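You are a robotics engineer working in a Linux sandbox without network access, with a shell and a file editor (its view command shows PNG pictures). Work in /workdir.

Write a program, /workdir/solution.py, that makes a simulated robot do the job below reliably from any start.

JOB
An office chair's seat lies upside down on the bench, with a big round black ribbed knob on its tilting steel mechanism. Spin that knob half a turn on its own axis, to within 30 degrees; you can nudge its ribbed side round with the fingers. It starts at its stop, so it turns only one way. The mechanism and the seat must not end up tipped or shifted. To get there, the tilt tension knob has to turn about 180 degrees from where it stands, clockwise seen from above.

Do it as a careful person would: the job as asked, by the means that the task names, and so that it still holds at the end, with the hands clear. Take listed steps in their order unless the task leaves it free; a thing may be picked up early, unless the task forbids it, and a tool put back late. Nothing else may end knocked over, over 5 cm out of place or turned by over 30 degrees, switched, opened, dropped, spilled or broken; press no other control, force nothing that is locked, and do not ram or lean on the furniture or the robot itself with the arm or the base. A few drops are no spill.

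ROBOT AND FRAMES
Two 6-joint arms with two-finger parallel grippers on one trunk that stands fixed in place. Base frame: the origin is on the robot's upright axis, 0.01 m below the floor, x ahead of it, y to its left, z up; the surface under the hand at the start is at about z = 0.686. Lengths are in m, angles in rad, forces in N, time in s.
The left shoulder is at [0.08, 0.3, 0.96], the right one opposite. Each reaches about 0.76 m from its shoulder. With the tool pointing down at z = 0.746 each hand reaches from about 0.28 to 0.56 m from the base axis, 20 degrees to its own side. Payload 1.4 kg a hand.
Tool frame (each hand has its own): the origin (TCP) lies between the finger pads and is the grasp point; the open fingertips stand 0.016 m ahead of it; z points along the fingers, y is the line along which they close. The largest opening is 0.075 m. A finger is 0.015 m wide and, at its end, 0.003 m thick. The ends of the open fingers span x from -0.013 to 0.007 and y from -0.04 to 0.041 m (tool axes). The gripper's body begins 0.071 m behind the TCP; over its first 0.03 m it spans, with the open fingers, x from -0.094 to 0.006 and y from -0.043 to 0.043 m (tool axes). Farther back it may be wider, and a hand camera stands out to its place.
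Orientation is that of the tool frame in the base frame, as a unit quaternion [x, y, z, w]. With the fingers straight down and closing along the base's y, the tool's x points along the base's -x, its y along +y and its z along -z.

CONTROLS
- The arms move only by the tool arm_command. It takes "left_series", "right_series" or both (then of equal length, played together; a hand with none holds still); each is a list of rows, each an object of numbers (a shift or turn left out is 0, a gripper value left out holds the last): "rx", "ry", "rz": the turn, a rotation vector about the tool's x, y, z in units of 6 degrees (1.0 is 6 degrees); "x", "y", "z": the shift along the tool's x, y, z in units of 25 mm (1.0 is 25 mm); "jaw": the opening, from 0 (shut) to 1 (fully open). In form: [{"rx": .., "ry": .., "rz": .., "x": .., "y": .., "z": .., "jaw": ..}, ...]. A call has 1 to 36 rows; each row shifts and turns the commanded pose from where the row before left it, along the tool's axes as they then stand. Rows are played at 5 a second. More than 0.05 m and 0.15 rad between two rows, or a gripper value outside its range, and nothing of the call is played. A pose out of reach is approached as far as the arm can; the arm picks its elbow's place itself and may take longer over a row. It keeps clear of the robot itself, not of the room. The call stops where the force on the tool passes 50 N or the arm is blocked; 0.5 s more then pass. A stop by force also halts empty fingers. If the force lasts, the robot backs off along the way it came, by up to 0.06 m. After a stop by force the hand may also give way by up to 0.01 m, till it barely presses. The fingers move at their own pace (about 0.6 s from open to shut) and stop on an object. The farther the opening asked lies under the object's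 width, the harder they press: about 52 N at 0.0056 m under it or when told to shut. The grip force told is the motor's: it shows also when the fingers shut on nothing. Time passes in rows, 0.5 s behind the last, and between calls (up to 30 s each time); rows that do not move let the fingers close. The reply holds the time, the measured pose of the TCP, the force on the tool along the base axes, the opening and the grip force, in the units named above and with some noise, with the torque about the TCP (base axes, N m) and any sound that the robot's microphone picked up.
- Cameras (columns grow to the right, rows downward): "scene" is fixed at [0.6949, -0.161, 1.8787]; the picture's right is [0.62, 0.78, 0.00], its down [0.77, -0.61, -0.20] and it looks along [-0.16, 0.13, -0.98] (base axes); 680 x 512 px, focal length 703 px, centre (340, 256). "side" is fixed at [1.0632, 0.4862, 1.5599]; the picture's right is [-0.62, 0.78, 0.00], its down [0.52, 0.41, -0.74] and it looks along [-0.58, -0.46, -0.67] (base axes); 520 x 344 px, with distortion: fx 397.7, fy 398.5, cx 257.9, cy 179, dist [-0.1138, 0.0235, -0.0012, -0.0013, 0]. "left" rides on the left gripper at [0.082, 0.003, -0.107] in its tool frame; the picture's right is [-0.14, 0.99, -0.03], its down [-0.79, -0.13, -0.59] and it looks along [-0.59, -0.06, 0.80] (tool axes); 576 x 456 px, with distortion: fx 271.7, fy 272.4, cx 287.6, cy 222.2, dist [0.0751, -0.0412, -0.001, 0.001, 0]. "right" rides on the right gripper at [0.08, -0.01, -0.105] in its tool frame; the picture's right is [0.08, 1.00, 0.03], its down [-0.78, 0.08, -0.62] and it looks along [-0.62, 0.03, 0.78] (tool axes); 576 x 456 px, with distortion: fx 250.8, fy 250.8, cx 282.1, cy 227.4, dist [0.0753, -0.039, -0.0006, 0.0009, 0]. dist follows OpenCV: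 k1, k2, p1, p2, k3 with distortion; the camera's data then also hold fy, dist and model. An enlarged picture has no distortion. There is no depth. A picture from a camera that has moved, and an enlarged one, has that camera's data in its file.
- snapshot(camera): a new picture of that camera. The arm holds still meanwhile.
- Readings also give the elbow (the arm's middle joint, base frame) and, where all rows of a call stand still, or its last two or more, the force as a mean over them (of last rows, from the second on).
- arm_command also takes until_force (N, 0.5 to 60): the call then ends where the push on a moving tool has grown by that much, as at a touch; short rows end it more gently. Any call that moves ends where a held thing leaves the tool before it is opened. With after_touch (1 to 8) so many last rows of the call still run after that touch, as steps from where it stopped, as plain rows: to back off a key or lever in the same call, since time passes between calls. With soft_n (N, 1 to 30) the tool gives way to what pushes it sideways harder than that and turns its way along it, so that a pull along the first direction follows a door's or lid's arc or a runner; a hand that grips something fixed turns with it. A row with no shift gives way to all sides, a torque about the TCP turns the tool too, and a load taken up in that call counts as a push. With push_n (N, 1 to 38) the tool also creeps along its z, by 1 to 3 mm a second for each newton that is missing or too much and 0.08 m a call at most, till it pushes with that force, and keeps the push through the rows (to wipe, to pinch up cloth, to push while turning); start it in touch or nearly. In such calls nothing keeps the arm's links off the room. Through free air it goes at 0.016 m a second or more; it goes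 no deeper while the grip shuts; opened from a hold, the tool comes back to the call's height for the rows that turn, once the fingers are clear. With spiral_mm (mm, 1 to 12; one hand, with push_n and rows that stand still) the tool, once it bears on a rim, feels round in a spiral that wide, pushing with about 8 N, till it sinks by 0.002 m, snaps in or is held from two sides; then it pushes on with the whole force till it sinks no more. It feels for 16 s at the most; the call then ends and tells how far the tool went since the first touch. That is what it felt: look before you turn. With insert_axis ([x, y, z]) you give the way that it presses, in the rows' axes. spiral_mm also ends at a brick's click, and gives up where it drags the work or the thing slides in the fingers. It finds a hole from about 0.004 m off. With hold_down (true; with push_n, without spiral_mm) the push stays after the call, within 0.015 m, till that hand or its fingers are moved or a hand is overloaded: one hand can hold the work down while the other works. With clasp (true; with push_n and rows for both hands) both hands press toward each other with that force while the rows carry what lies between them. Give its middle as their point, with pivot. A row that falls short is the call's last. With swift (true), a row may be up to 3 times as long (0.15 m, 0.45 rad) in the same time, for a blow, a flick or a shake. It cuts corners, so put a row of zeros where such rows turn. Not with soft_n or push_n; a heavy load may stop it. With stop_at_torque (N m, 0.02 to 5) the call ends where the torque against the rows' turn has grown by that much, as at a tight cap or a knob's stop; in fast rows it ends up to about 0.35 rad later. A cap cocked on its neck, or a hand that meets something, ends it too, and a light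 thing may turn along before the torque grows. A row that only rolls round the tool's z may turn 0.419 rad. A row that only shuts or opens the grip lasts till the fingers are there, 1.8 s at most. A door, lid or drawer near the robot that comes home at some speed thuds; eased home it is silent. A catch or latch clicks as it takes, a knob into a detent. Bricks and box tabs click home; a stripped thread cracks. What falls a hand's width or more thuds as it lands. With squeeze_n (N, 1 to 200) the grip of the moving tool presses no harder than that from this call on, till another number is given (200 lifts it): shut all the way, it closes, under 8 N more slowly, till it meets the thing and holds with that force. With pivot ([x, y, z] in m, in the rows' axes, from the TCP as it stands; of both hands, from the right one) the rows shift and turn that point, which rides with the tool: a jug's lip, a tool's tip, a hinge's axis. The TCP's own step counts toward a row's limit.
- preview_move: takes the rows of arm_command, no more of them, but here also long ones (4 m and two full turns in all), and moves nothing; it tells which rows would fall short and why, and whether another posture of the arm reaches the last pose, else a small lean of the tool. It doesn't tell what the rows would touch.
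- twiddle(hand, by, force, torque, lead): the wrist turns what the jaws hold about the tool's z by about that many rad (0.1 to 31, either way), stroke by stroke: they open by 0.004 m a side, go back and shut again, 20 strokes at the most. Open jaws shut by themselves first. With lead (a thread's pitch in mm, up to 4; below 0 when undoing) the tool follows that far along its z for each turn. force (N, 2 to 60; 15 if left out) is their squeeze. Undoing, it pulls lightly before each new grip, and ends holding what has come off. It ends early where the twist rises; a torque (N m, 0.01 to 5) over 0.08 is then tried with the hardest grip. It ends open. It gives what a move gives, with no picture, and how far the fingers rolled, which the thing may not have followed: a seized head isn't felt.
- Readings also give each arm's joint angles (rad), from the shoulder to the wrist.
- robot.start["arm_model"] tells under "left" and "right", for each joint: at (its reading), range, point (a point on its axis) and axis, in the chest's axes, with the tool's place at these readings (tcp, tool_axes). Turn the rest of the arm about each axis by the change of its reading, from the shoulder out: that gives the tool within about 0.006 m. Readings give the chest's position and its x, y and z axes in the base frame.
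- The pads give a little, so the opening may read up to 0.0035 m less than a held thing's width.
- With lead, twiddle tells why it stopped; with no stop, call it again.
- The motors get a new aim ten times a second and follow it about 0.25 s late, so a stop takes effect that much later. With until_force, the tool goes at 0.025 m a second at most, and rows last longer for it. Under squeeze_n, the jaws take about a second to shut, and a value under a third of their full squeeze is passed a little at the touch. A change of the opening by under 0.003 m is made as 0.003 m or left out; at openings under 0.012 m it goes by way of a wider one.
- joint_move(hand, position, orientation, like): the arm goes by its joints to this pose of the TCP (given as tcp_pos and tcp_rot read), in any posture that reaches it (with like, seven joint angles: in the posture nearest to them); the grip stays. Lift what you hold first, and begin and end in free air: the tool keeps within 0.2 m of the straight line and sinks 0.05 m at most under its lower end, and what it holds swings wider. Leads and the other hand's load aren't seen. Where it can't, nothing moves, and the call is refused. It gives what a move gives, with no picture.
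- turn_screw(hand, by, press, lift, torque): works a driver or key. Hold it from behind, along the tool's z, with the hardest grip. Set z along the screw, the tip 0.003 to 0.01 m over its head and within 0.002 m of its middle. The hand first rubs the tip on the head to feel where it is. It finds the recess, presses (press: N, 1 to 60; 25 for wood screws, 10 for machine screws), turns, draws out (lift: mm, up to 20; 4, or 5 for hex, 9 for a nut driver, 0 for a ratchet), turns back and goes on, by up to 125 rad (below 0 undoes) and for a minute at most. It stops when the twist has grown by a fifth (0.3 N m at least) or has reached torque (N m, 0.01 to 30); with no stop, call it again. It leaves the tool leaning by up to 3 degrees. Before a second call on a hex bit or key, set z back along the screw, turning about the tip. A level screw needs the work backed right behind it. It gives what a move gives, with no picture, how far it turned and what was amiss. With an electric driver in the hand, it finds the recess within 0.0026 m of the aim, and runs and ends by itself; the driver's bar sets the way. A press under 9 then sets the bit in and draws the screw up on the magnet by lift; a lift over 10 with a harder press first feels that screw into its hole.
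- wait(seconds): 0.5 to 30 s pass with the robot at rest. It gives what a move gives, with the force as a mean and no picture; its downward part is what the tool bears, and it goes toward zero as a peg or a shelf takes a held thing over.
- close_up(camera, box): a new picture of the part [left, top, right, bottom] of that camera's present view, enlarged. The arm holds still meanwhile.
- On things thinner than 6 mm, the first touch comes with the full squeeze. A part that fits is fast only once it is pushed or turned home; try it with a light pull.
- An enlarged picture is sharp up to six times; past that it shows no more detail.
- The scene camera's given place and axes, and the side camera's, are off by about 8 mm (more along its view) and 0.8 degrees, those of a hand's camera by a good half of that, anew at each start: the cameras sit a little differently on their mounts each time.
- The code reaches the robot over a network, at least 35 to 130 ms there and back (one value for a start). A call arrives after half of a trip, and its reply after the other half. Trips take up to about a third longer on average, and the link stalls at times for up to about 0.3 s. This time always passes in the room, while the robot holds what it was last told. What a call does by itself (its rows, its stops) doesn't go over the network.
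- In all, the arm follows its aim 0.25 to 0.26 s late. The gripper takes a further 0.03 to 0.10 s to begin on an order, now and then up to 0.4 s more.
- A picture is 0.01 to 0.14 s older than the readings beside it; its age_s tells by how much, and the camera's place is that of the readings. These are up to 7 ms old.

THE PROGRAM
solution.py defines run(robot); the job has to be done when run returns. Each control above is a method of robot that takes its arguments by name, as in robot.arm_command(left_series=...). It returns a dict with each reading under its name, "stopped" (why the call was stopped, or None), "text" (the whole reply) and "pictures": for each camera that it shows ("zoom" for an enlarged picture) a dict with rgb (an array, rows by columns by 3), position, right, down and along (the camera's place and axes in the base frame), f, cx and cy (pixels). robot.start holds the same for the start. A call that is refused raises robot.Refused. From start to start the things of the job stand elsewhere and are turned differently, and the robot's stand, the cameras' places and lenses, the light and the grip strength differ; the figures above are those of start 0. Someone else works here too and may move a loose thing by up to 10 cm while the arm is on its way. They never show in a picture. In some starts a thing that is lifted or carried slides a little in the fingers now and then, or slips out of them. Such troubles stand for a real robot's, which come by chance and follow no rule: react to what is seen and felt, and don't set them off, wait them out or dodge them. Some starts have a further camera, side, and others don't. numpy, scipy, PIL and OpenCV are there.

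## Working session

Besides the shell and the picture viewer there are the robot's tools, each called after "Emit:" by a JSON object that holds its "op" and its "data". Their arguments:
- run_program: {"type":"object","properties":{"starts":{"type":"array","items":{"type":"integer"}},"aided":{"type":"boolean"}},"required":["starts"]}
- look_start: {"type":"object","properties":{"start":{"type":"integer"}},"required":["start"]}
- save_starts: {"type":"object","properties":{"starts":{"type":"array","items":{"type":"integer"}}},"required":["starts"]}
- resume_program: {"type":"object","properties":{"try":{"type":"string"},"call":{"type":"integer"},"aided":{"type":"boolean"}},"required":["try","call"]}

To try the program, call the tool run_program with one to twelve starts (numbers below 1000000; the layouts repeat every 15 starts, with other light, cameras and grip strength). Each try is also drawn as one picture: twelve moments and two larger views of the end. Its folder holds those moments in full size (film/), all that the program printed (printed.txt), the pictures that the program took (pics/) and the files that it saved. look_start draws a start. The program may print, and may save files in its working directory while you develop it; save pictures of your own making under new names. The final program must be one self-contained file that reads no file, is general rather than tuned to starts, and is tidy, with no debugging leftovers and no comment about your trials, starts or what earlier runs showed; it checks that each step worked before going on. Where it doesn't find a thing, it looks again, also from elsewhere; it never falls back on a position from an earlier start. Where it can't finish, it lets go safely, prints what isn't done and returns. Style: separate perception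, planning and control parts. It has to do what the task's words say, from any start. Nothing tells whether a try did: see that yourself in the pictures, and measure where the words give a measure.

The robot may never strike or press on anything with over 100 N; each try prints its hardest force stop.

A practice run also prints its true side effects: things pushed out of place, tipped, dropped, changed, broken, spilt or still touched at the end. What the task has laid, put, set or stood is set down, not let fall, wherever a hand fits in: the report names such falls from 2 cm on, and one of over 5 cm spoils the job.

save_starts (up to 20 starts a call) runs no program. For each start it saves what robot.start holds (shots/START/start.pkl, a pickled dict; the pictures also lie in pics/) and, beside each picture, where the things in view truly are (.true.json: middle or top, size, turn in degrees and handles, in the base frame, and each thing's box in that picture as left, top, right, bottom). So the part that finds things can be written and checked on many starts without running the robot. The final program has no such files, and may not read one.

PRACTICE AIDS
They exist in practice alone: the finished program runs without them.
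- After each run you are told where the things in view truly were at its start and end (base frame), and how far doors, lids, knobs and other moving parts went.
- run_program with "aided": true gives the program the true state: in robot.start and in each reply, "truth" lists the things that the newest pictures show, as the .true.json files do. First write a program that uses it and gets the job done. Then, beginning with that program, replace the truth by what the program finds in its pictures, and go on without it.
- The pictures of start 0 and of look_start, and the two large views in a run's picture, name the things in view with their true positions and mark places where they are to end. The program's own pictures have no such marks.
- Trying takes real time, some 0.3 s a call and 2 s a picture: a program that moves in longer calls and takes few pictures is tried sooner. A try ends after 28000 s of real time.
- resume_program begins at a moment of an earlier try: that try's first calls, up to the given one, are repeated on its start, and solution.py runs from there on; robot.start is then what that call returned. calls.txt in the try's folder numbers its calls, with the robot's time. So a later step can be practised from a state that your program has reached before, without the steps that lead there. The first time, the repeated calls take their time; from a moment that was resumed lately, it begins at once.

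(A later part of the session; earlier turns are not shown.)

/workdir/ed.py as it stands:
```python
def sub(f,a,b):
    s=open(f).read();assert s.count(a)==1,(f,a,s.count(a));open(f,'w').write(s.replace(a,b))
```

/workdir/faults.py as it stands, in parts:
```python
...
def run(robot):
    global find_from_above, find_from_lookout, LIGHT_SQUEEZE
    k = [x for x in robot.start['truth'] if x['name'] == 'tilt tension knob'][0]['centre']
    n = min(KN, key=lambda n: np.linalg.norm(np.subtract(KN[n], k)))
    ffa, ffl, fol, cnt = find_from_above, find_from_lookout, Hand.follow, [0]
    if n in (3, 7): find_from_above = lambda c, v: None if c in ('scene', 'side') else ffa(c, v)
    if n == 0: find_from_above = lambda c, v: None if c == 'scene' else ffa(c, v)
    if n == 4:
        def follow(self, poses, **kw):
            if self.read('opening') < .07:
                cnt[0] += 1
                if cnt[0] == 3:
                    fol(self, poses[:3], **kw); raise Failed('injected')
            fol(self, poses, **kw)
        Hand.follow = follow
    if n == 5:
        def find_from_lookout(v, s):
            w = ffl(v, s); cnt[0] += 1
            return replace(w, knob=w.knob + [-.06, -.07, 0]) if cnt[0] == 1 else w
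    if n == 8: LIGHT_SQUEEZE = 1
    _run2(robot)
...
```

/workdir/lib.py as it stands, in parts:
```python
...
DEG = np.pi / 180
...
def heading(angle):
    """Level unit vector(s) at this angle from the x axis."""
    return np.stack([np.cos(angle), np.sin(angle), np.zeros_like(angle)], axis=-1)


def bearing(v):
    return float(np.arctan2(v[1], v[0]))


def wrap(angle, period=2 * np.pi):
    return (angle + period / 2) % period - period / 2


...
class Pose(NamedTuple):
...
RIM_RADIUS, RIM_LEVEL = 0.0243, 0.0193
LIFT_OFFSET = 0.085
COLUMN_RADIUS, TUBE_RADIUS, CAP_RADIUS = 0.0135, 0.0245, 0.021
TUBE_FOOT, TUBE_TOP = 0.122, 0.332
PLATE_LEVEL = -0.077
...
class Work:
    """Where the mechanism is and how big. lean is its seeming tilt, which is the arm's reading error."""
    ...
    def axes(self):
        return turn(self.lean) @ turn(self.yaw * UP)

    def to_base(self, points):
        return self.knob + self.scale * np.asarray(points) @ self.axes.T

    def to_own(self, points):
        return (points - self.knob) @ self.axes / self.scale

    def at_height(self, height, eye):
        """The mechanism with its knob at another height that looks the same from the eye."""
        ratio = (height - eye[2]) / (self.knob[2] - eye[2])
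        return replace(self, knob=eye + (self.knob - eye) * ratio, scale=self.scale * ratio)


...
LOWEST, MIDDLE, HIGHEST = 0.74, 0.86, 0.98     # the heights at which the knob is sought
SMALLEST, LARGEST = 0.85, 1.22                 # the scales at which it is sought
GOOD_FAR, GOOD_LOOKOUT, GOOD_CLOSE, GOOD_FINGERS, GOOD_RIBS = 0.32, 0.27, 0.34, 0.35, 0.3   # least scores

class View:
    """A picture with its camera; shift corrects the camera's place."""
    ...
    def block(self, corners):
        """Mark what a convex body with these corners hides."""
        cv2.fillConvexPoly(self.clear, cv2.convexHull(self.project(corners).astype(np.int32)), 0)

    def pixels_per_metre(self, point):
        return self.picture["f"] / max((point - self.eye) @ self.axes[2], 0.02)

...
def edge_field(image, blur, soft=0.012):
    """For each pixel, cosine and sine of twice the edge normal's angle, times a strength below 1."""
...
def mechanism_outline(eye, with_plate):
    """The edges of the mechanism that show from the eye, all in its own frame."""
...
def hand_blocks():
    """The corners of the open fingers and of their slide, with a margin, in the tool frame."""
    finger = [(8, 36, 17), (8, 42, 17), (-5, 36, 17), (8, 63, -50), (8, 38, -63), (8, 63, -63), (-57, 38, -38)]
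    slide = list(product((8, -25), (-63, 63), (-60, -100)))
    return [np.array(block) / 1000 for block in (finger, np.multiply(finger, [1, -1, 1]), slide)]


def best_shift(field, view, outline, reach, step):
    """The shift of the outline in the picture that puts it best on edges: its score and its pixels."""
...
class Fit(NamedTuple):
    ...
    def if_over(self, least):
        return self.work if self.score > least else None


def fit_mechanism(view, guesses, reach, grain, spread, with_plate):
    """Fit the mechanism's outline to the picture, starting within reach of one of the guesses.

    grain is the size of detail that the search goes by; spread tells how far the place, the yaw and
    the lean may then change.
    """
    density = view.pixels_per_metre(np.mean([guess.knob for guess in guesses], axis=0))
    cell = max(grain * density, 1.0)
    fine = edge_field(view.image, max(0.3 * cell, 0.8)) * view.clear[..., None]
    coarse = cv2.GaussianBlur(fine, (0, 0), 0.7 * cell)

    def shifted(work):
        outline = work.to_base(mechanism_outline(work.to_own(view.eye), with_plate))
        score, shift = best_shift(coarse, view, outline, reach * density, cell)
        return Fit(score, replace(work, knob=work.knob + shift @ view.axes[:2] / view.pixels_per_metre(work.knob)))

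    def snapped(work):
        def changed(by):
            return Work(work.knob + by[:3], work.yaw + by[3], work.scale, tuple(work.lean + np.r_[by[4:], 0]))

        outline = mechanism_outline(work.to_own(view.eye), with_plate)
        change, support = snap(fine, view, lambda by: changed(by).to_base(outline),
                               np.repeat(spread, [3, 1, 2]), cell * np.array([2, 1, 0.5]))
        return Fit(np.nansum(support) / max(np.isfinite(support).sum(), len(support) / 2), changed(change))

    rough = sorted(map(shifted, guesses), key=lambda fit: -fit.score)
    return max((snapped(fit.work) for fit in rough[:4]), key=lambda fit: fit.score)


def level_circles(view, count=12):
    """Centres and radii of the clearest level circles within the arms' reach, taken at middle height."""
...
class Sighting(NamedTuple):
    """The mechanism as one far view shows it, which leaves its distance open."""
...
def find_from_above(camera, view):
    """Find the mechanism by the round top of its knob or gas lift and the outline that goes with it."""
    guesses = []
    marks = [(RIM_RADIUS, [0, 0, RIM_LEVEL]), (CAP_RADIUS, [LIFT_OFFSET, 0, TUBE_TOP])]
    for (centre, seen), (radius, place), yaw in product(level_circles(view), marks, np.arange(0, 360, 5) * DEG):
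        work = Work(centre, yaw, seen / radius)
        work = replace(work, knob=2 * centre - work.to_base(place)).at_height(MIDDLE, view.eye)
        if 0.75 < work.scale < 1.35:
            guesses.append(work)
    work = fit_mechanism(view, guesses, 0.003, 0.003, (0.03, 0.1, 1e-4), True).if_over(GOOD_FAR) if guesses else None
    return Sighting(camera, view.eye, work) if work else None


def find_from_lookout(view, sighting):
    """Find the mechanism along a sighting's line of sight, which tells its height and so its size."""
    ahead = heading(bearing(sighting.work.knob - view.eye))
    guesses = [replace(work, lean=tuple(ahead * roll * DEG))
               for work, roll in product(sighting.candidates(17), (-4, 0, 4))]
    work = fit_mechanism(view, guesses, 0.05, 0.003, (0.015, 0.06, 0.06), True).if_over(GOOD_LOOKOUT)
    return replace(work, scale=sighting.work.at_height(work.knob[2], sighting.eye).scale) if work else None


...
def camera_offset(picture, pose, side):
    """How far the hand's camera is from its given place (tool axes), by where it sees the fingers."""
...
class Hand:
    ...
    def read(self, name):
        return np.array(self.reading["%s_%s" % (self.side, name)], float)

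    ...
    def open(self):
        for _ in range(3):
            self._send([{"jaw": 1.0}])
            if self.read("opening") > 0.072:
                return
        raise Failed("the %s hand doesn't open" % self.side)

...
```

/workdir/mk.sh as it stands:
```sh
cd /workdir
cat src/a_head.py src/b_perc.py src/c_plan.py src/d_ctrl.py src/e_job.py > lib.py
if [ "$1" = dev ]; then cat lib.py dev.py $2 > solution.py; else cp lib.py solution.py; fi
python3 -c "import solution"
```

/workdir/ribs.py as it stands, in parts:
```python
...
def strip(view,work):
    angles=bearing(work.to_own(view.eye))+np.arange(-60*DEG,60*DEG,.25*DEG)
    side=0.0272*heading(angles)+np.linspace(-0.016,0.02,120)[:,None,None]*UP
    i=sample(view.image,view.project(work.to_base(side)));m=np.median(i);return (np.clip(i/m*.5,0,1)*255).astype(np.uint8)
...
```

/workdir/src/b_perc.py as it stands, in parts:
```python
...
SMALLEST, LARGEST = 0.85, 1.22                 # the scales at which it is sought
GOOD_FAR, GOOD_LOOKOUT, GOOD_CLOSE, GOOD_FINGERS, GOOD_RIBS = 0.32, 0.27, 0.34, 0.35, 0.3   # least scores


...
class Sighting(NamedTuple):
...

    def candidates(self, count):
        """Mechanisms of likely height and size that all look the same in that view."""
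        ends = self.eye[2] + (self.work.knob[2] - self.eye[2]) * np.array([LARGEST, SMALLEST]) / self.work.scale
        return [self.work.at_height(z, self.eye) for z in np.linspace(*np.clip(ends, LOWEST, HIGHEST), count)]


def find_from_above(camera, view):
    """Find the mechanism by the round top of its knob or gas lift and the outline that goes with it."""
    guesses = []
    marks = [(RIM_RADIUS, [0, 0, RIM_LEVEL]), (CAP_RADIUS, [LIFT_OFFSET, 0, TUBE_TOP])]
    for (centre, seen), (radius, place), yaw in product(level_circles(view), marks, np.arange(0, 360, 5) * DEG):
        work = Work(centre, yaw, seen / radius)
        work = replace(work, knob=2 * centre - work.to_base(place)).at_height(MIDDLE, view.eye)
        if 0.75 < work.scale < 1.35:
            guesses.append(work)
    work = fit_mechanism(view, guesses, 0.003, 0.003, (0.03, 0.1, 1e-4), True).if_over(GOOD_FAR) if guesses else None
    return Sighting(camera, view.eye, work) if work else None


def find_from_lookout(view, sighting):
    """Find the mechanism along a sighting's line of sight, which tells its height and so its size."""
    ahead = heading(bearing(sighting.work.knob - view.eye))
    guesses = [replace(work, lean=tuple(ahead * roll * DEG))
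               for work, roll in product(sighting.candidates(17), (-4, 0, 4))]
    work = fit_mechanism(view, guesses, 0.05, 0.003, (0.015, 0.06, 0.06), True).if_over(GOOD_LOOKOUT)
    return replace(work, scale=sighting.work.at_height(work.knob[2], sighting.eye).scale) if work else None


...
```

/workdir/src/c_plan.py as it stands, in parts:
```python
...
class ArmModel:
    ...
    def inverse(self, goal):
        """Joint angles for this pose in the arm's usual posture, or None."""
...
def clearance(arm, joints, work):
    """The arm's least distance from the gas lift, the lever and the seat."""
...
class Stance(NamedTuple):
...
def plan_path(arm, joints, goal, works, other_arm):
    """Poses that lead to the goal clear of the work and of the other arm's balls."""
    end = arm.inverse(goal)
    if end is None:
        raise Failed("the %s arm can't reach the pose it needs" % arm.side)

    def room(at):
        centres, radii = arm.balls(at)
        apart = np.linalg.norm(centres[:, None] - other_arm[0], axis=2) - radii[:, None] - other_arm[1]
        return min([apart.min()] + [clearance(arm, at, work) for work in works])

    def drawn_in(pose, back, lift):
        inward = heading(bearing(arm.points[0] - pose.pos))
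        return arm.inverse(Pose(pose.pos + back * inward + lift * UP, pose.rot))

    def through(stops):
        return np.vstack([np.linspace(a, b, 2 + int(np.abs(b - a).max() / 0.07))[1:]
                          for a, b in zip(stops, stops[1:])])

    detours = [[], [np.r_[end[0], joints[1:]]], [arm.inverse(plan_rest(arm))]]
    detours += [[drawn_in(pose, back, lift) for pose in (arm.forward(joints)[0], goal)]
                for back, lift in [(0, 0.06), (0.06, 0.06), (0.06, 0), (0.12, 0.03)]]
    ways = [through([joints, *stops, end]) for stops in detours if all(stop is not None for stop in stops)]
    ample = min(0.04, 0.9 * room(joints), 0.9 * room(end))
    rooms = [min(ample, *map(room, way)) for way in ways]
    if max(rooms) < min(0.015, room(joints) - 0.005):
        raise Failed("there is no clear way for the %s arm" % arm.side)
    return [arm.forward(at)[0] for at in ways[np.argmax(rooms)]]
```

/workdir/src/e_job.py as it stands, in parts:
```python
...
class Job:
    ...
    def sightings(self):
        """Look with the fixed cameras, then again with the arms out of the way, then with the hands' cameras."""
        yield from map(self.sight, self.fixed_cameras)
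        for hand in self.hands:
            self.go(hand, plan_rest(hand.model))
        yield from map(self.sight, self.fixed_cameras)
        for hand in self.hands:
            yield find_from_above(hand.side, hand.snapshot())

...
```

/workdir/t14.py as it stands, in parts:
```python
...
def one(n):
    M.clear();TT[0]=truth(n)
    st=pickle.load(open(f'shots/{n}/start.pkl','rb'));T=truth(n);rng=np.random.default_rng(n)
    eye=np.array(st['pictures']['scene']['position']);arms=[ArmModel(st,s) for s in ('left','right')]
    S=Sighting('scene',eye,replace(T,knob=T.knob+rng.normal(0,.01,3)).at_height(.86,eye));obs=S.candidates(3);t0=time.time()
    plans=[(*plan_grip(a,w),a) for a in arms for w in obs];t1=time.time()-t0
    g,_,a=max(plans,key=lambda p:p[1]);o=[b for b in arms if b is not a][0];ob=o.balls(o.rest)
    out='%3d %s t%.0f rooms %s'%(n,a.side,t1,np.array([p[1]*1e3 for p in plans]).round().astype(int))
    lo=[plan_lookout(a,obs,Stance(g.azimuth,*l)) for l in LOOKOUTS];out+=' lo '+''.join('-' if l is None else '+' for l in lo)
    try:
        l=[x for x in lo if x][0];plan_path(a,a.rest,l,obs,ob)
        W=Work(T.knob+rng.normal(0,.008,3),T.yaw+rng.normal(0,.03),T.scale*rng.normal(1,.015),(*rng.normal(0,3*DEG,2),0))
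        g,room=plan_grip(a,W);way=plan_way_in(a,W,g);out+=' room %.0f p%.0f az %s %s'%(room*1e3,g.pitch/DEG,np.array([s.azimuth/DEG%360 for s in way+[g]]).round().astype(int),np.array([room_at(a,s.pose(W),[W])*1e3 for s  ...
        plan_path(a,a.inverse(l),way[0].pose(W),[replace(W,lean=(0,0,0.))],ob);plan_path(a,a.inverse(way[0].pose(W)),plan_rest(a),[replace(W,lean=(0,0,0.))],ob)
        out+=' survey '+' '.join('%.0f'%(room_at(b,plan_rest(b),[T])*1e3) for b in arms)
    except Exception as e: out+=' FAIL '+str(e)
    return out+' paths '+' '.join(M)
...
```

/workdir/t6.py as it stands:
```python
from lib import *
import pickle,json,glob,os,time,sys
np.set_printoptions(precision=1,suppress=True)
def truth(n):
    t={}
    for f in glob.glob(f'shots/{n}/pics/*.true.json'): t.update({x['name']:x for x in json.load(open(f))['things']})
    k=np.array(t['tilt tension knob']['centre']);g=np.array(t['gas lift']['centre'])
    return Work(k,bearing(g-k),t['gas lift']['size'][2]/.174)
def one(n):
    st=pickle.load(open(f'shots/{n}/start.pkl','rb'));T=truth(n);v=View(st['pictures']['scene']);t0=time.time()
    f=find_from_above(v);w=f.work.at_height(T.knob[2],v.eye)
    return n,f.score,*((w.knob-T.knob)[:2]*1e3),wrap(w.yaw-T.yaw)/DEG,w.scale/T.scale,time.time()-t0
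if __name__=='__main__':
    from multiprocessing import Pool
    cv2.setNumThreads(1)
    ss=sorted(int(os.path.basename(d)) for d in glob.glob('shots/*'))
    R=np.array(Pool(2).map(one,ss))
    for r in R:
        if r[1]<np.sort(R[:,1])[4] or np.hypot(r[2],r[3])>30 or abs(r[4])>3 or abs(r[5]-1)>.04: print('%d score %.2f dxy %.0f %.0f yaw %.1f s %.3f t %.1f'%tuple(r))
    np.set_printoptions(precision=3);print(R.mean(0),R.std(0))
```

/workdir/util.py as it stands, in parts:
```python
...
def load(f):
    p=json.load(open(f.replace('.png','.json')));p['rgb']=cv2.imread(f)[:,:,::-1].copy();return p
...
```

```bash
cd /workdir && python3 - <<'E'
from ed import sub
f='src/b_perc.py'
sub(f,'''def find_from_lookout(view''','''def find_from_aside(camera, view):
    """Find the mechanism by its upright gas lift and the outline that goes with it."""
    field = cv2.GaussianBlur(edge_field(view.image, 0.8) * view.clear[..., None], (0, 0), 1.3)
    lifts = []
    for x, y, scale, roll in product(np.arange(0.3, 0.9, 0.05), np.arange(-0.4, 0.41, 0.05),
                                     np.geomspace(0.7, 1.6, 7), (-3 * DEG, 0, 3 * DEG)):
        yaw = bearing(view.eye - [x, y, 0])
        work = Work(np.array([x, y, MIDDLE]), yaw, scale, tuple(roll * heading(yaw)))
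        outline = mechanism_outline(work.to_own(view.eye), False)
        lifts.append(shifted(field, view, work, outline[outline[:, 0, 0] > LIFT_OFFSET / 2], 20, 2))
    guesses = [fit.work.swung_round_lift(yaw) for fit in sorted(lifts, key=lambda fit: -fit.score)[:12]
               for yaw in np.arange(0, 360, 5) * DEG]
    work = fit_mechanism(view, guesses, 0.012, 0.003, (0.03, 0.1, 0.06), True).if_over(GOOD_FAR)
    return Sighting(camera, view.eye, work) if work else None


def find_from_lookout(view''')
sub(f,'''    def shifted(work):
        outline = work.to_base(mechanism_outline(work.to_own(view.eye), with_plate))
        score, shift = best_shift(coarse, view, outline, reach * density, cell)
        return Fit(score, replace(work, knob=work.knob + shift @ view.axes[:2] / view.pixels_per_metre(work.knob)))

''','')
sub(f,'''    rough = sorted(map(shifted, guesses), key=lambda fit: -fit.score)
    return max((snapped(fit.work) for fit in rough[:4]), key=lambda fit: fit.score)
''','''    rough = [shifted(coarse, view, work, mechanism_outline(work.to_own(view.eye), with_plate), reach * density, cell)
             for work in guesses]
    return max(map(snapped, best_of(rough, 4)), key=lambda fit: fit.score)
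''')
sub(f,'''def fit_mechanism(view''','''def best_of(fits, count):
    return [fit.work for fit in sorted(fits, key=lambda fit: -fit.score)[:count]]


def shifted(field, view, work, outline, reach, step):
    """The mechanism moved across the view, by up to reach pixels, till this outline of it lies best on edges."""
    score, shift = best_shift(field, view, work.to_base(outline), reach, step)
    return Fit(score, replace(work, knob=work.knob + shift @ view.axes[:2] / view.pixels_per_metre(work.knob)))


def fit_mechanism(view''')
sub(f,'''    guesses = [fit.work.swung_round_lift(yaw) for fit in sorted(lifts, key=lambda fit: -fit.score)[:12]
               for yaw in np.arange(0, 360, 5) * DEG]
''','''    guesses = [replace(work, yaw=yaw).pinned(LIFT_FOOT, work.to_base(LIFT_FOOT))
               for work, yaw in product(best_of(lifts, 12), YAWS)]
''')
sub(f,'''in product(level_circles(view), marks, np.arange(0, 360, 5) * DEG):
        work = Work(centre, yaw, seen / radius)
        work = replace(work, knob=2 * centre - work.to_base(place)).at_height(MIDDLE, view.eye)
''','''in product(level_circles(view), marks, YAWS):
        work = Work(centre, yaw, seen / radius).pinned(place, centre).at_height(MIDDLE, view.eye)
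''')
sub(f,'''GOOD_FAR, GOOD_LOOKOUT''','''YAWS = np.arange(0, 360, 5) * DEG
GOOD_FAR, GOOD_LOOKOUT''')
f='src/a_head.py'
sub(f,'''    def at_height(''','''    def pinned(self, own_point, place):
        """The mechanism shifted so that this point of it lies at the place."""
        return replace(self, knob=self.knob + place - self.to_base(own_point))

    def at_height(''')
sub(f,'''LIFT_OFFSET = 0.085
''','''LIFT_OFFSET = 0.085
LIFT_FOOT = np.array([LIFT_OFFSET, 0, 0])
''')
E
sh mk.sh dev; cat > t24.py <<'E'
import lib
from t6 import *
from util import load
_fm=lib.fit_mechanism;S=[]
def fm(*a): r=_fm(*a);S.append(r);return r
lib.fit_mechanism=fm
def one(a):
    run,side=a;n=int(run.split('start')[1]);st=pickle.load(open(f'shots/{n}/start.pkl','rb'));T=truth(n)
    p=load(sorted(glob.glob(f'runs/{run}/pics/*_{side}.png'))[1]);v=View(p);v0=View(st['pictures'][side])
    R0=Rotation.from_quat(st[side+'_tcp_rot']).as_matrix();M=v.axes.T@v0.axes;P=Pose(v.eye+M@(st[side+'_tcp_pos']-v0.eye),M@R0)
    v=View(p,P.rot@camera_offset(p,P,side)[1])
    for c in hand_blocks(): v.block(P.pos+c@P.rot.T)
    t=time.time();lib.find_from_aside(side,v);w=S[-1].work.at_height(T.knob[2],v.eye)
    return '%s %s %.2f err %s yaw %.0f s %.2f t%.0f'%(run,side,S[-1].score,((w.knob-T.knob)*1e3).round(),wrap(w.yaw-T.yaw)/DEG,w.scale/T.scale,time.time()-t)
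if __name__=='__main__':
    from multiprocessing import Pool
    cv2.setNumThreads(1)
    print('\n'.join(Pool(2).map(one,list(product(['017_start3','017_start5','017_start9','017_start13','016_start3','016_start7'],('left','right'))))))
E
python3 t24.py
```

```text
multiprocessing.pool.RemoteTraceback: 
"""
Traceback (most recent call last):
  File "/workdir/t24.py", line 13, in one
    t=time.time();lib.find_from_aside(side,v);w=S[-1].work.at_height(T.knob[2],v.eye)
                  ~~~~~~~~~~~~~~~~~~~^^^^^^^^
  File "/workdir/lib.py", line 380, in find_from_aside
    lifts.append(shifted(field, view, work, outline[outline[:, 0, 0] > LIFT_OFFSET / 2], 20, 2))
                 ~~~~~~~^^^^^^^^^^^^^^^^^^^^^^^^^^^^^^^^^^^^^^^^^^^^^^^^^^^^^^^^^^^^^^^^^^^^^^^
  File "/workdir/lib.py", line 301, in shifted
    score, shift = best_shift(field, view, work.to_base(outline), reach, step)
                   ~~~~~~~~~~^^^^^^^^^^^^^^^^^^^^^^^^^^^^^^^^^^^^^^^^^^^^^^^^^
  File "/workdir/lib.py", line 260, in best_shift
    scores = agreement(field, middles[:, None] + shifts, normals).mean(axis=0)
             ~~~~~~~~~^^^^^^^^^^^^^^^^^^^^^^^^^^^^^^^^^^^^^^^^^^^
  File "/workdir/lib.py", line 175, in agreement
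    return np.einsum("ijk,ki->ij", sample(field, pixels), [nx * nx - ny * ny, 2 * nx * ny])
                                   ~~~~~~^^^^^^^^^^^^^^^
  File "/workdir/lib.py", line 160, in sample
    return cv2.remap(image, pixels[..., 0], pixels[..., 1], cv2.INTER_LINEAR)
           ~~~~~~~~~^^^^^^^^^^^^^^^^^^^^^^^^^^^^^^^^^^^^^^^^^^^^^^^^^^^^^^^^^
cv2.error: OpenCV(4.12.0) /io/opencv/modules/imgproc/src/imgwarp.cpp:1703: error: (-215:Assertion failed) !_map1.empty() in function 'remap'

"""

The above exception was the direct cause of the following exception:

Traceback (most recent call last):
  File "/workdir/t24.py", line 18, in <module>
    print('\n'.join(Pool(2).map(one,list(product(['017_start3','017_start5','017_start9','017_start13','016_start3','016_start7'],('left','right'))))))
                    ~~~~~~~~~~~^^^^^^^^^^^^^^^^^^^^^^^^^^^^^^^^^^^^^^^^^^^^^^^^^^^^^^^^^^^^^^^^^^^^^^^^^^^^^^^^^^^^^^^^^^^^^^^^^^^^^^^^^^^^^^^^^^^^^^
cv2.error: OpenCV(4.12.0) /io/opencv/modules/imgproc/src/imgwarp.cpp:1703: error: (-215:Assertion failed) !_map1.empty() in function 'remap'
```

```bash
cd /workdir && python3 - <<'E'
f='src/b_perc.py';a=open(f).read()
i=a.index('def find_from_aside');j=a.index('def find_from_lookout')
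a=a[:i]+'''def find_from_aside(camera, view):
    """Find the mechanism by its upright gas lift and the outline that goes with it."""
    field = cv2.GaussianBlur(edge_field(view.image, 0.8) * view.clear[..., None], (0, 0), 1.3)
    lifts = []
    for aside, distance, scale, roll in product(np.arange(-40, 41, 10) * DEG, np.geomspace(0.27, 0.75, 9),
                                                np.geomspace(0.68, 1.6, 12), np.array([-3, 0, 3]) * DEG):
        yaw = bearing(-view.axes[2]) + aside
        work = Work(np.r_[view.eye[:2], MIDDLE] - distance * heading(yaw), yaw, scale, tuple(roll * heading(yaw)))
        outline = mechanism_outline(work.to_own(view.eye), False)
        lifts.append(shifted(field, view, work, outline[outline[:, 0, 0] > LIFT_OFFSET / 2], 24, 2))
    guesses = [replace(work, yaw=yaw).pinned(LIFT_FOOT, work.to_base(LIFT_FOOT))
               for work, yaw in product(best_of(lifts, 12), YAWS)]
    work = fit_mechanism(view, guesses, 0.012, 0.003, (0.03, 0.1, 0.06), True).if_over(GOOD_FAR)
    return Sighting(camera, view.eye, work) if work else None


'''+a[j:]
open(f,'w').write(a)
E
sh mk.sh dev; python3 t24.py 2>&1 | tail -12
```

```text
The above exception was the direct cause of the following exception:

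Traceback (most recent call last):
  File "/workdir/t24.py", line 18, in <module>
    print('\n'.join(Pool(2).map(one,list(product(['017_start3','017_start5','017_start9','017_start13','016_start3','016_start7'],('left','right'))))))
                    ~~~~~~~~~~~^^^^^^^^^^^^^^^^^^^^^^^^^^^^^^^^^^^^^^^^^^^^^^^^^^^^^^^^^^^^^^^^^^^^^^^^^^^^^^^^^^^^^^^^^^^^^^^^^^^^^^^^^^^^^^^^^^^^^^
IndexError: list index out of range
```

```bash
cd /workdir && sed -i "s/('left','right'))))))/('left','right')))[:-1])))/" t24.py; python3 t24.py 2>&1 | tail -12
```

```text
017_start3 left 0.49 err [ 69. -45.   0.] yaw 2 s 1.14 t17
017_start3 right 0.55 err [-24. -37.   0.] yaw 1 s 0.94 t16
017_start5 left 0.34 err [ -47. -562.    0.] yaw 102 s 0.83 t17
017_start5 right 0.46 err [ -6. -24.   0.] yaw -0 s 0.98 t17
017_start9 left 0.47 err [ -4. -15.   0.] yaw -3 s 1.01 t16
017_start9 right 0.55 err [-44. -19.   0.] yaw 2 s 0.93 t17
017_start13 left 0.41 err [23. -8.  0.] yaw 0 s 0.96 t17
017_start13 right 0.46 err [-13.  -2.   0.] yaw 0 s 0.99 t17
016_start3 left 0.44 err [ 94. -70.   0.] yaw 2 s 1.20 t17
016_start3 right 0.29 err [-378.  352.    0.] yaw 31 s 0.54 t17
016_start7 left 0.50 err [-14.  24.   0.] yaw 1 s 0.96 t17
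```

```bash
cd /workdir && python3 - <<'E'
from ed import sub
f='src/b_perc.py'
sub(f,'''(0.03, 0.1, 0.06), True).if_over(GOOD_FAR)''','''(0.03, 0.1, 0.06), True).if_over(GOOD_ASIDE)''')
sub(f,'''    work = fit_mechanism(view, guesses, 0.003, 0.003, (0.03, 0.1, 1e-4), True).if_over(GOOD_FAR) if guesses else None
''','''    if not guesses:
        return None
    work = fit_mechanism(view, guesses, 0.003, 0.003, (0.03, 0.1, 1e-4), True).if_over(GOOD_ABOVE)
''')
sub(f,'''GOOD_FAR, GOOD_LOOKOUT, GOOD_CLOSE, GOOD_FINGERS, GOOD_RIBS = 0.32, 0.27, 0.34, 0.35, 0.3   # least scores
''','''
# The least scores that count as a find.
GOOD_ABOVE, GOOD_ASIDE, GOOD_LOOKOUT, GOOD_CLOSE, GOOD_FINGERS, GOOD_RIBS = 0.32, 0.38, 0.27, 0.34, 0.35, 0.3
''')
sub(f,'''    return replace(work, scale=sighting.work.at_height(work.knob[2], sighting.eye).scale) if work else None
''','''    return replace(work, scale=sighting.scale_at(work.knob)) if work else None
''')
sub(f,'''    def candidates(self, count):
''','''    def scale_at(self, knob):
        """How big the mechanism is if its knob is there."""
        return self.work.scale * np.linalg.norm(knob - self.eye) / np.linalg.norm(self.work.knob - self.eye)

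    def candidates(self, count):
''')
sub('src/e_job.py','yield find_from_above(hand.side','yield find_from_aside(hand.side')
sub('faults.py','if n in (3, 7)','if n in (3, 6)')
E
sh mk.sh dev faults.py
```

```text
(no output)
```

Emit:
{"op": "run_program", "data": {"starts": [3,6], "aided": true}}

```text
start 3: the program ran to its end; ended at 156 s after 79 calls; force stops 0; side effects: none; picture: runs/018_start3/film.png
truly, at the start (base frame, m): tilt tension knob middle [0.616, -0.107, 0.924], turned to 0.0 degrees (shut 0.0, open 720.0); chair seat middle [0.565, -0.071, 0.8], turned 55.0 degrees; machine screw middle [0.531, -0.158, 0.839], turned -135.0 degrees; tilt housing middle [0.577, -0.08, 0.867], turned to -0.0 degrees (shut 0.0, open 10.0); chair tilt mechanism middle [0.559, -0.068, 0.855], turned 55.0 degrees; left-hand loop armrest middle [0.453, -0.618, 0.815], turned -119.0 degrees; gas lift middle [0.538, -0.053, 0.978], turned 39.0 degrees; machine screw middle [0.433, -0.582, 0.759], turned -152.0 degrees; seat height lever middle [0.669, 0.128, 0.883], turned to -0.0 degrees (shut 0.0, open 9.0); machine screw middle [0.422, -0.607, 0.759], turned 96.0 degrees; machine screw middle [0.398, -0.643, 0.759], turned 66.0 degrees; machine screw middle [0.691, -0.092, 0.845], turned 55.0 degrees; machine screw middle [0.445, -0.644, 0.759], turned -14.0 degrees; right-hand loop armrest middle [0.412, -0.652, 0.8], turned -121.0 degrees; mobile phone middle [0.758, -0.421, 0.758], turned 144.0 degrees; gas lift outer tube middle [0.538, -0.053, 1.174], slid to -0.0 (shut 0.0, open 0.107)
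truly, at the end (base frame, m): tilt tension knob middle [0.616, -0.107, 0.923], turned to 176.1 degrees (shut 0.0, open 720.0); chair seat middle [0.564, -0.071, 0.8], turned 55.0 degrees; gas lift outer tube middle [0.538, -0.054, 1.174], slid to -0.0 (shut 0.0, open 0.107); gas lift middle [0.538, -0.054, 0.978], turned 40.0 degrees; machine screw middle [0.53, -0.158, 0.839], turned -135.0 degrees; tilt housing middle [0.577, -0.08, 0.867], turned to -0.0 degrees (shut 0.0, open 10.0); chair tilt mechanism middle [0.56, -0.068, 0.855], turned 56.0 degrees; left-hand loop armrest middle [0.453, -0.618, 0.815], turned -119.0 degrees; seat height lever middle [0.669, 0.128, 0.883], turned to -0.0 degrees (shut 0.0, open 9.0)
truly, parts that move: tilt tension knob turns from 0 (shut) to 720 (open) degrees: 0 at the start, 0 to 176.1 on the way, 176.1 at the end; tilt housing turns from 0 (shut) to 10 (open) degrees: -0 at the start, -0 to -0 on the way, -0 at the end; seat height lever turns from 0 (shut) to 9 (open) degrees: -0 at the start, -0 to -0 on the way, -0 at the end; gas lift outer tube slides from 0 (shut) to 107 (open) mm: -0 at the start, -0 to -0 on the way, -0 at the end
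The knob is turned by 173 degrees clockwise. No fixed camera shows whether the mechanism stayed in place.

start 6: the program ran to its end; ended at 161 s after 77 calls; force stops 0; side effects: none; picture: runs/018_start6/film.png
truly, at the start (base frame, m): tilt tension knob middle [0.581, 0.108, 0.79], turned to 0.0 degrees (shut 0.0, open 720.0); chair seat middle [0.531, 0.13, 0.682], turned 66.0 degrees; gas lift outer tube middle [0.506, 0.141, 1.005], slid to -0.0 (shut 0.0, open 0.093); left-hand loop armrest middle [0.521, -0.352, 0.695], turned -108.0 degrees; right-hand loop armrest middle [0.491, -0.387, 0.682], turned -111.0 degrees; machine screw middle [0.498, -0.325, 0.646], turned -142.0 degrees; machine screw middle [0.493, -0.347, 0.646], turned 106.0 degrees; machine screw middle [0.478, -0.382, 0.646], turned 76.0 degrees; small trim screw middle [0.478, -0.41, 0.644], turned 5.0 degrees; gas lift middle [0.506, 0.141, 0.837], turned 50.0 degrees; machine screw middle [0.522, -0.378, 0.646], turned 133.0 degrees; small trim screw middle [0.505, -0.423, 0.644], turned 75.0 degrees; tilt housing middle [0.543, 0.124, 0.74], turned to -0.0 degrees (shut 0.0, open 10.0); seat height lever middle [0.589, 0.316, 0.754], turned to -0.0 degrees (shut 0.0, open 9.0); chair tilt mechanism middle [0.527, 0.132, 0.73], turned 66.0 degrees; blue rag middle [0.246, -0.564, 0.645], its own corners [[0.255, -0.67, 0.645], [0.349, -0.558, 0.645], [0.239, -0.462, 0.646], [0.145, -0.574, 0.645]], 100% lying open
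truly, at the end (base frame, m): tilt tension knob middle [0.581, 0.107, 0.789], turned to 180.7 degrees (shut 0.0, open 720.0); chair seat middle [0.531, 0.13, 0.682], turned 66.0 degrees; gas lift outer tube middle [0.506, 0.141, 1.005], slid to -0.0 (shut 0.0, open 0.093); gas lift middle [0.506, 0.141, 0.837], turned 50.0 degrees; seat height lever middle [0.589, 0.316, 0.754], turned to -0.0 degrees (shut 0.0, open 9.0)
truly, parts that move: tilt tension knob turns from 0 (shut) to 720 (open) degrees: 0 at the start, 0 to 180.7 on the way, 180.7 at the end; gas lift outer tube slides from 0 (shut) to 93 (open) mm: -0 at the start, -0 to -0 on the way, -0 at the end; tilt housing turns from 0 (shut) to 10 (open) degrees: -0 at the start, -0 to -0 on the way, -0 at the end; seat height lever turns from 0 (shut) to 9 (open) degrees: -0 at the start, -0 to -0 on the way, -0 at the end
The knob is turned by 179 degrees clockwise. No fixed camera shows whether the mechanism stayed in place.
```

```bash
cd /workdir && sed -i 's/rng.normal(0,3\*DEG,2)/rng.normal(0,4*DEG,2)/; s/default_rng(n)/default_rng(n+500)/' t14.py && time python3 t14.py; grep -c . t14.txt; grep FAIL t14.txt; python3 - <<'E'
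import re
R=[];P=[]
for l in open('t14.txt'):
    m=re.search(r'room (-?\d+) p(\d+) az \[.*?\] \[(.*?)\]',l);n=int(l[:3])
    R.append((int(m.group(1)),n,m.group(2),m.group(3)))
    P.append((min(int(x.split('/')[1]) for x in l.split('paths')[1].split()),n,l.split('paths')[1].strip()))
print(sorted(R)[:10]);print(sorted(P)[:6])
E
```

```text
80
 25 right t4 rooms [ -8 -12 -11  27  21  17] lo ++- room 23 p24 az [265 267 267 267] [23 25 28] FAIL there is no clear way for the right arm paths 11/37
 40 right t4 rooms [-20 -13 -11  22  24  17] lo ++- room 22 p20 az [259 259 259 259] [25 27 22] FAIL there is no clear way for the right arm paths 10/36
[(8, 42, '20', '38 13  8'), (9, 1, '24', '46 21 16'), (9, 12, '20', '37 18 13'), (9, 32, '20', '43 18 13'), (9, 50, '24', '47 22 17'), (9, 51, '24', '47 22 17'), (10, 6, '20', '40 15 10'), (10, 31, '24', '41 23 18'), (11, 13, '24', '20 21 15'), (11, 21, '20', '41 16 11')]
[(16, 45, '27/118 9/16 21/40'), (19, 28, '15/116 7/19 21/44'), (22, 46, '25/74 8/22 23/45'), (25, 14, '13/42 8/25 19/46'), (25, 38, '11/55 8/25 19/46'), (29, 27, '15/129 11/29 20/54')]
real	3m40.826s
user	6m59.917s
sys	0m0.417s
```

```bash
cd /workdir && python3 - <<'E'
import t14
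from t14 import *
def pp(a,j,goal,works,ob):
    e=a.inverse(goal);print('  room start %.0f end %.0f'%(1e3*min(clearance(a,j,w) for w in works),1e3*min(clearance(a,e,w) for w in works)));return _pp(a,j,goal,works,ob)
_pp=t14._pp;t14._pp=pp
_pw=t14.plan_way_in
def pw(a,W,g): print('lean',np.array(W.lean)/DEG);return _pw(a,W,g)
t14.plan_way_in=pw
for n in (25,40): t14.one(n)
E
grep -h "lookout" runs/01[1-8]*/log.txt | sed -E 's/.*\[(.*)\] *$/\1/' | awk '{printf "%.0f ", sqrt($1*$1+$2*$2)}'
```

```text
  room start -34 end 100
lean [11.5 -0.8  0. ]
  room start 100 end 9
  room start -35 end 92
lean [11.2  1.6  0. ]
  room start 96 end 7
2 5 2 1 3 5 2 1 3 2 7 4 2 1 2 0 2 3 7 2 0 2 4 1 7 2 6 4 2 3 1 3 2 2 3 3 1 1 1 8 2 5 1 3 
```

```bash
cd /workdir && python3 - <<'E'
import re,glob,numpy as np
A=[]
for f in sorted(glob.glob('runs/01[3-8]*/log.txt')):
    L=[l for l in open(f) if re.match(r'\s+(lookout|close)',l)]
    if len(L)<5: continue
    g=lambda l:[np.array(x.split(),float) for x in re.findall(r'\[(.*?)\]',l)[:2]]
    (k0,l0),(k1,l1),(k2,l2)=g(L[0]),g(L[1]),g(L[3]);A.append(np.r_[l0,l1,l2,k1-k0])
    if np.hypot(*l0)>4.5 or np.hypot(*l2)>4.5: print(f[5:16],l0,l1,l2,(k1-k0).round())
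A=np.array(A);rms=lambda x:np.sqrt((x**2).sum(1).mean()).round(1)
print('close',rms(A[:,4:6]),'lookout-close',rms(A[:,:2]-A[:,4:6]),'first-close',rms(A[:,2:4]-A[:,4:6]))
E
```

```text
013_start9/ [-5.9  3.8] [-4.4  3.2] [-2.5  0.8] [ 6. -2.  3.]
014_start9/ [-6.   3.8] [-4.  3.] [-2.1  0.9] [ 7. -3.  3.]
015_start16 [-0.2 -5.8] [ 0.9 -6.3] [-1.  -6.9] [ -6.  -5. -10.]
016_start8/ [-7.7  1.9] [-3.1  0.2] [-3.2 -0.3] [6. 8. 1.]
018_start3/ [ 0.5 -2.3] [-1.5 -5.1] [-4.9 -3.7] [-51.  47.  -4.]
close 2.9 lookout-close 2.6 first-close 1.8
```

```bash
cd /workdir && python3 - <<'E'
from ed import sub
sub('src/c_plan.py','''    if max(rooms) < min(0.015, room(joints) - 0.005):''','''    if max(rooms) < min(0.015, room(joints) - 0.005, max(room(end) - 0.005, 0)):''')
E
sh mk.sh; python3 - <<'E'
import t14
for n in (25,40): print(t14.one(n))
E
awk 'length>120' lib.py; python3 -m pyflakes lib.py 2>&1 | head; python3 - <<'E'
import ast,re
s=open('/workdir/lib.py').read();t=ast.parse(s)
names=set()
for n in ast.walk(t):
    if isinstance(n,(ast.FunctionDef,ast.ClassDef)): names.add(n.name)
    if isinstance(n,ast.Name) and isinstance(n.ctx,ast.Store): names.add(n.id)
    if isinstance(n,ast.Attribute) and isinstance(n.ctx,ast.Store): names.add(n.attr)
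print([n for n in names if len(re.findall(r'\b'+n+r'\b',s))<2])
print([s[:m.start()].count('\n') for m in re.finditer(r'\n\n\n\n',s)])
E
```

```text
 25 right t4 rooms [ -8 -12 -11  27  21  17] lo ++- room 23 p24 az [265 267 267 267] [23 25 28] survey 20 20 paths 11/37 11/11 19/31
 40 right t4 rooms [-20 -13 -11  22  24  17] lo ++- room 22 p20 az [259 259 259 259] [25 27 22] survey 20 20 paths 10/36 13/5 18/26
python3.13: No module named pyflakes
[]
[]
```

```bash
cd /workdir && sh mk.sh && cmp lib.py solution.py && wc -l solution.py && grep -n -i -E "truth|pickle|open\(" solution.py; sed -n '/^# =.* control/,/^class Job/p' solution.py | head -70; ls runs | tail -3
```

```text
945 solution.py
705:    def open(self):
805:        self.hand.open()
888:        self.hand.open()
907:            self.hand.open()
# ========================================================================================= control

FRICTION = np.array([4, 15, 11, 8, 6, 5]) / 1000     # how far each joint trails its command


class Hand:
    """Moves one hand to poses in the base frame, making up for the soft joints, and takes its pictures."""

    def __init__(self, robot, side):
        self.robot, self.side = robot, side
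        self.model = ArmModel(robot.start, side)
        self.reading = robot.start
        self.first_pose = self.pose
        self.first_view = View(robot.start["pictures"][side])
        self.aim = self.pose                # the commanded pose, which the rows go on from
        self.camera_offset = np.zeros(3)

    def read(self, name):
        return np.array(self.reading["%s_%s" % (self.side, name)], float)

    @property
    def pose(self):
        return Pose(self.read("tcp_pos"), Rotation.from_quat(self.read("tcp_rot")).as_matrix())

    @property
    def joints(self):
        return self.read("joint angles")[self.model.used]

    def distance_to(self, pose):
        return np.linalg.norm(pose.pos - self.pose.pos)

    def _send(self, rows, **options):
        self.reading = self.robot.arm_command(**{self.side + "_series": rows}, **options)
        if self.reading["stopped"]:
            self.aim = self.pose
            raise Failed("the %s hand was stopped: %s" % (self.side, self.reading["stopped"]))

    def _beyond(self, start, goal):
        """The pose to command so that each joint, coming from the start, gets to the goal despite its friction."""
        first, last = self.model.inverse(start), self.model.inverse(goal)
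        if first is None or last is None:
            return goal
        return self.model.forward(last + np.clip(3 * (last - first), -FRICTION, FRICTION))[0]

    def follow(self, poses, shift=0.008, twist=0.026):
        """Go through the poses, by at most this shift and twist a row."""
        rows, aims = [], [self.aim]
        for start, goal in zip([self.pose] + poses, poses):
            step = aims[-1].to(self._beyond(start, goal))
            count = 1 + int(max(np.linalg.norm(step[:3]) / shift, np.linalg.norm(step[3:]) / twist))
            for _ in range(count):
                own = np.r_[step[:3] @ aims[-1].rot / 0.025, step[3:] @ aims[-1].rot / (6 * DEG)] / count
                rows.append(dict(zip(("x", "y", "z", "rx", "ry", "rz"), own.tolist())))
                aims.append(aims[-1].moved(step / count))
        for first in range(0, len(rows), 36):
            self._send(rows[first:first + 36])
            self.aim = aims[min(first + 36, len(rows))]
        if self.distance_to(poses[-1]) > 0.04:
            raise Failed("the %s hand didn't get where it was sent" % self.side)

    def home_in(self, poses):
        """Follow the poses through free air, and allow from now on for what the hand misses the last one by."""
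        self.follow(poses)
        self.aim = self.aim.moved(0.7 * poses[-1].to(self.pose))

    def travel(self, path):
        self.follow(path, shift=0.03, twist=0.12)

    def shut(self, force):
        """Shut the fingers; returns the width of what they hold."""
017_start9
018_start3
018_start6
```

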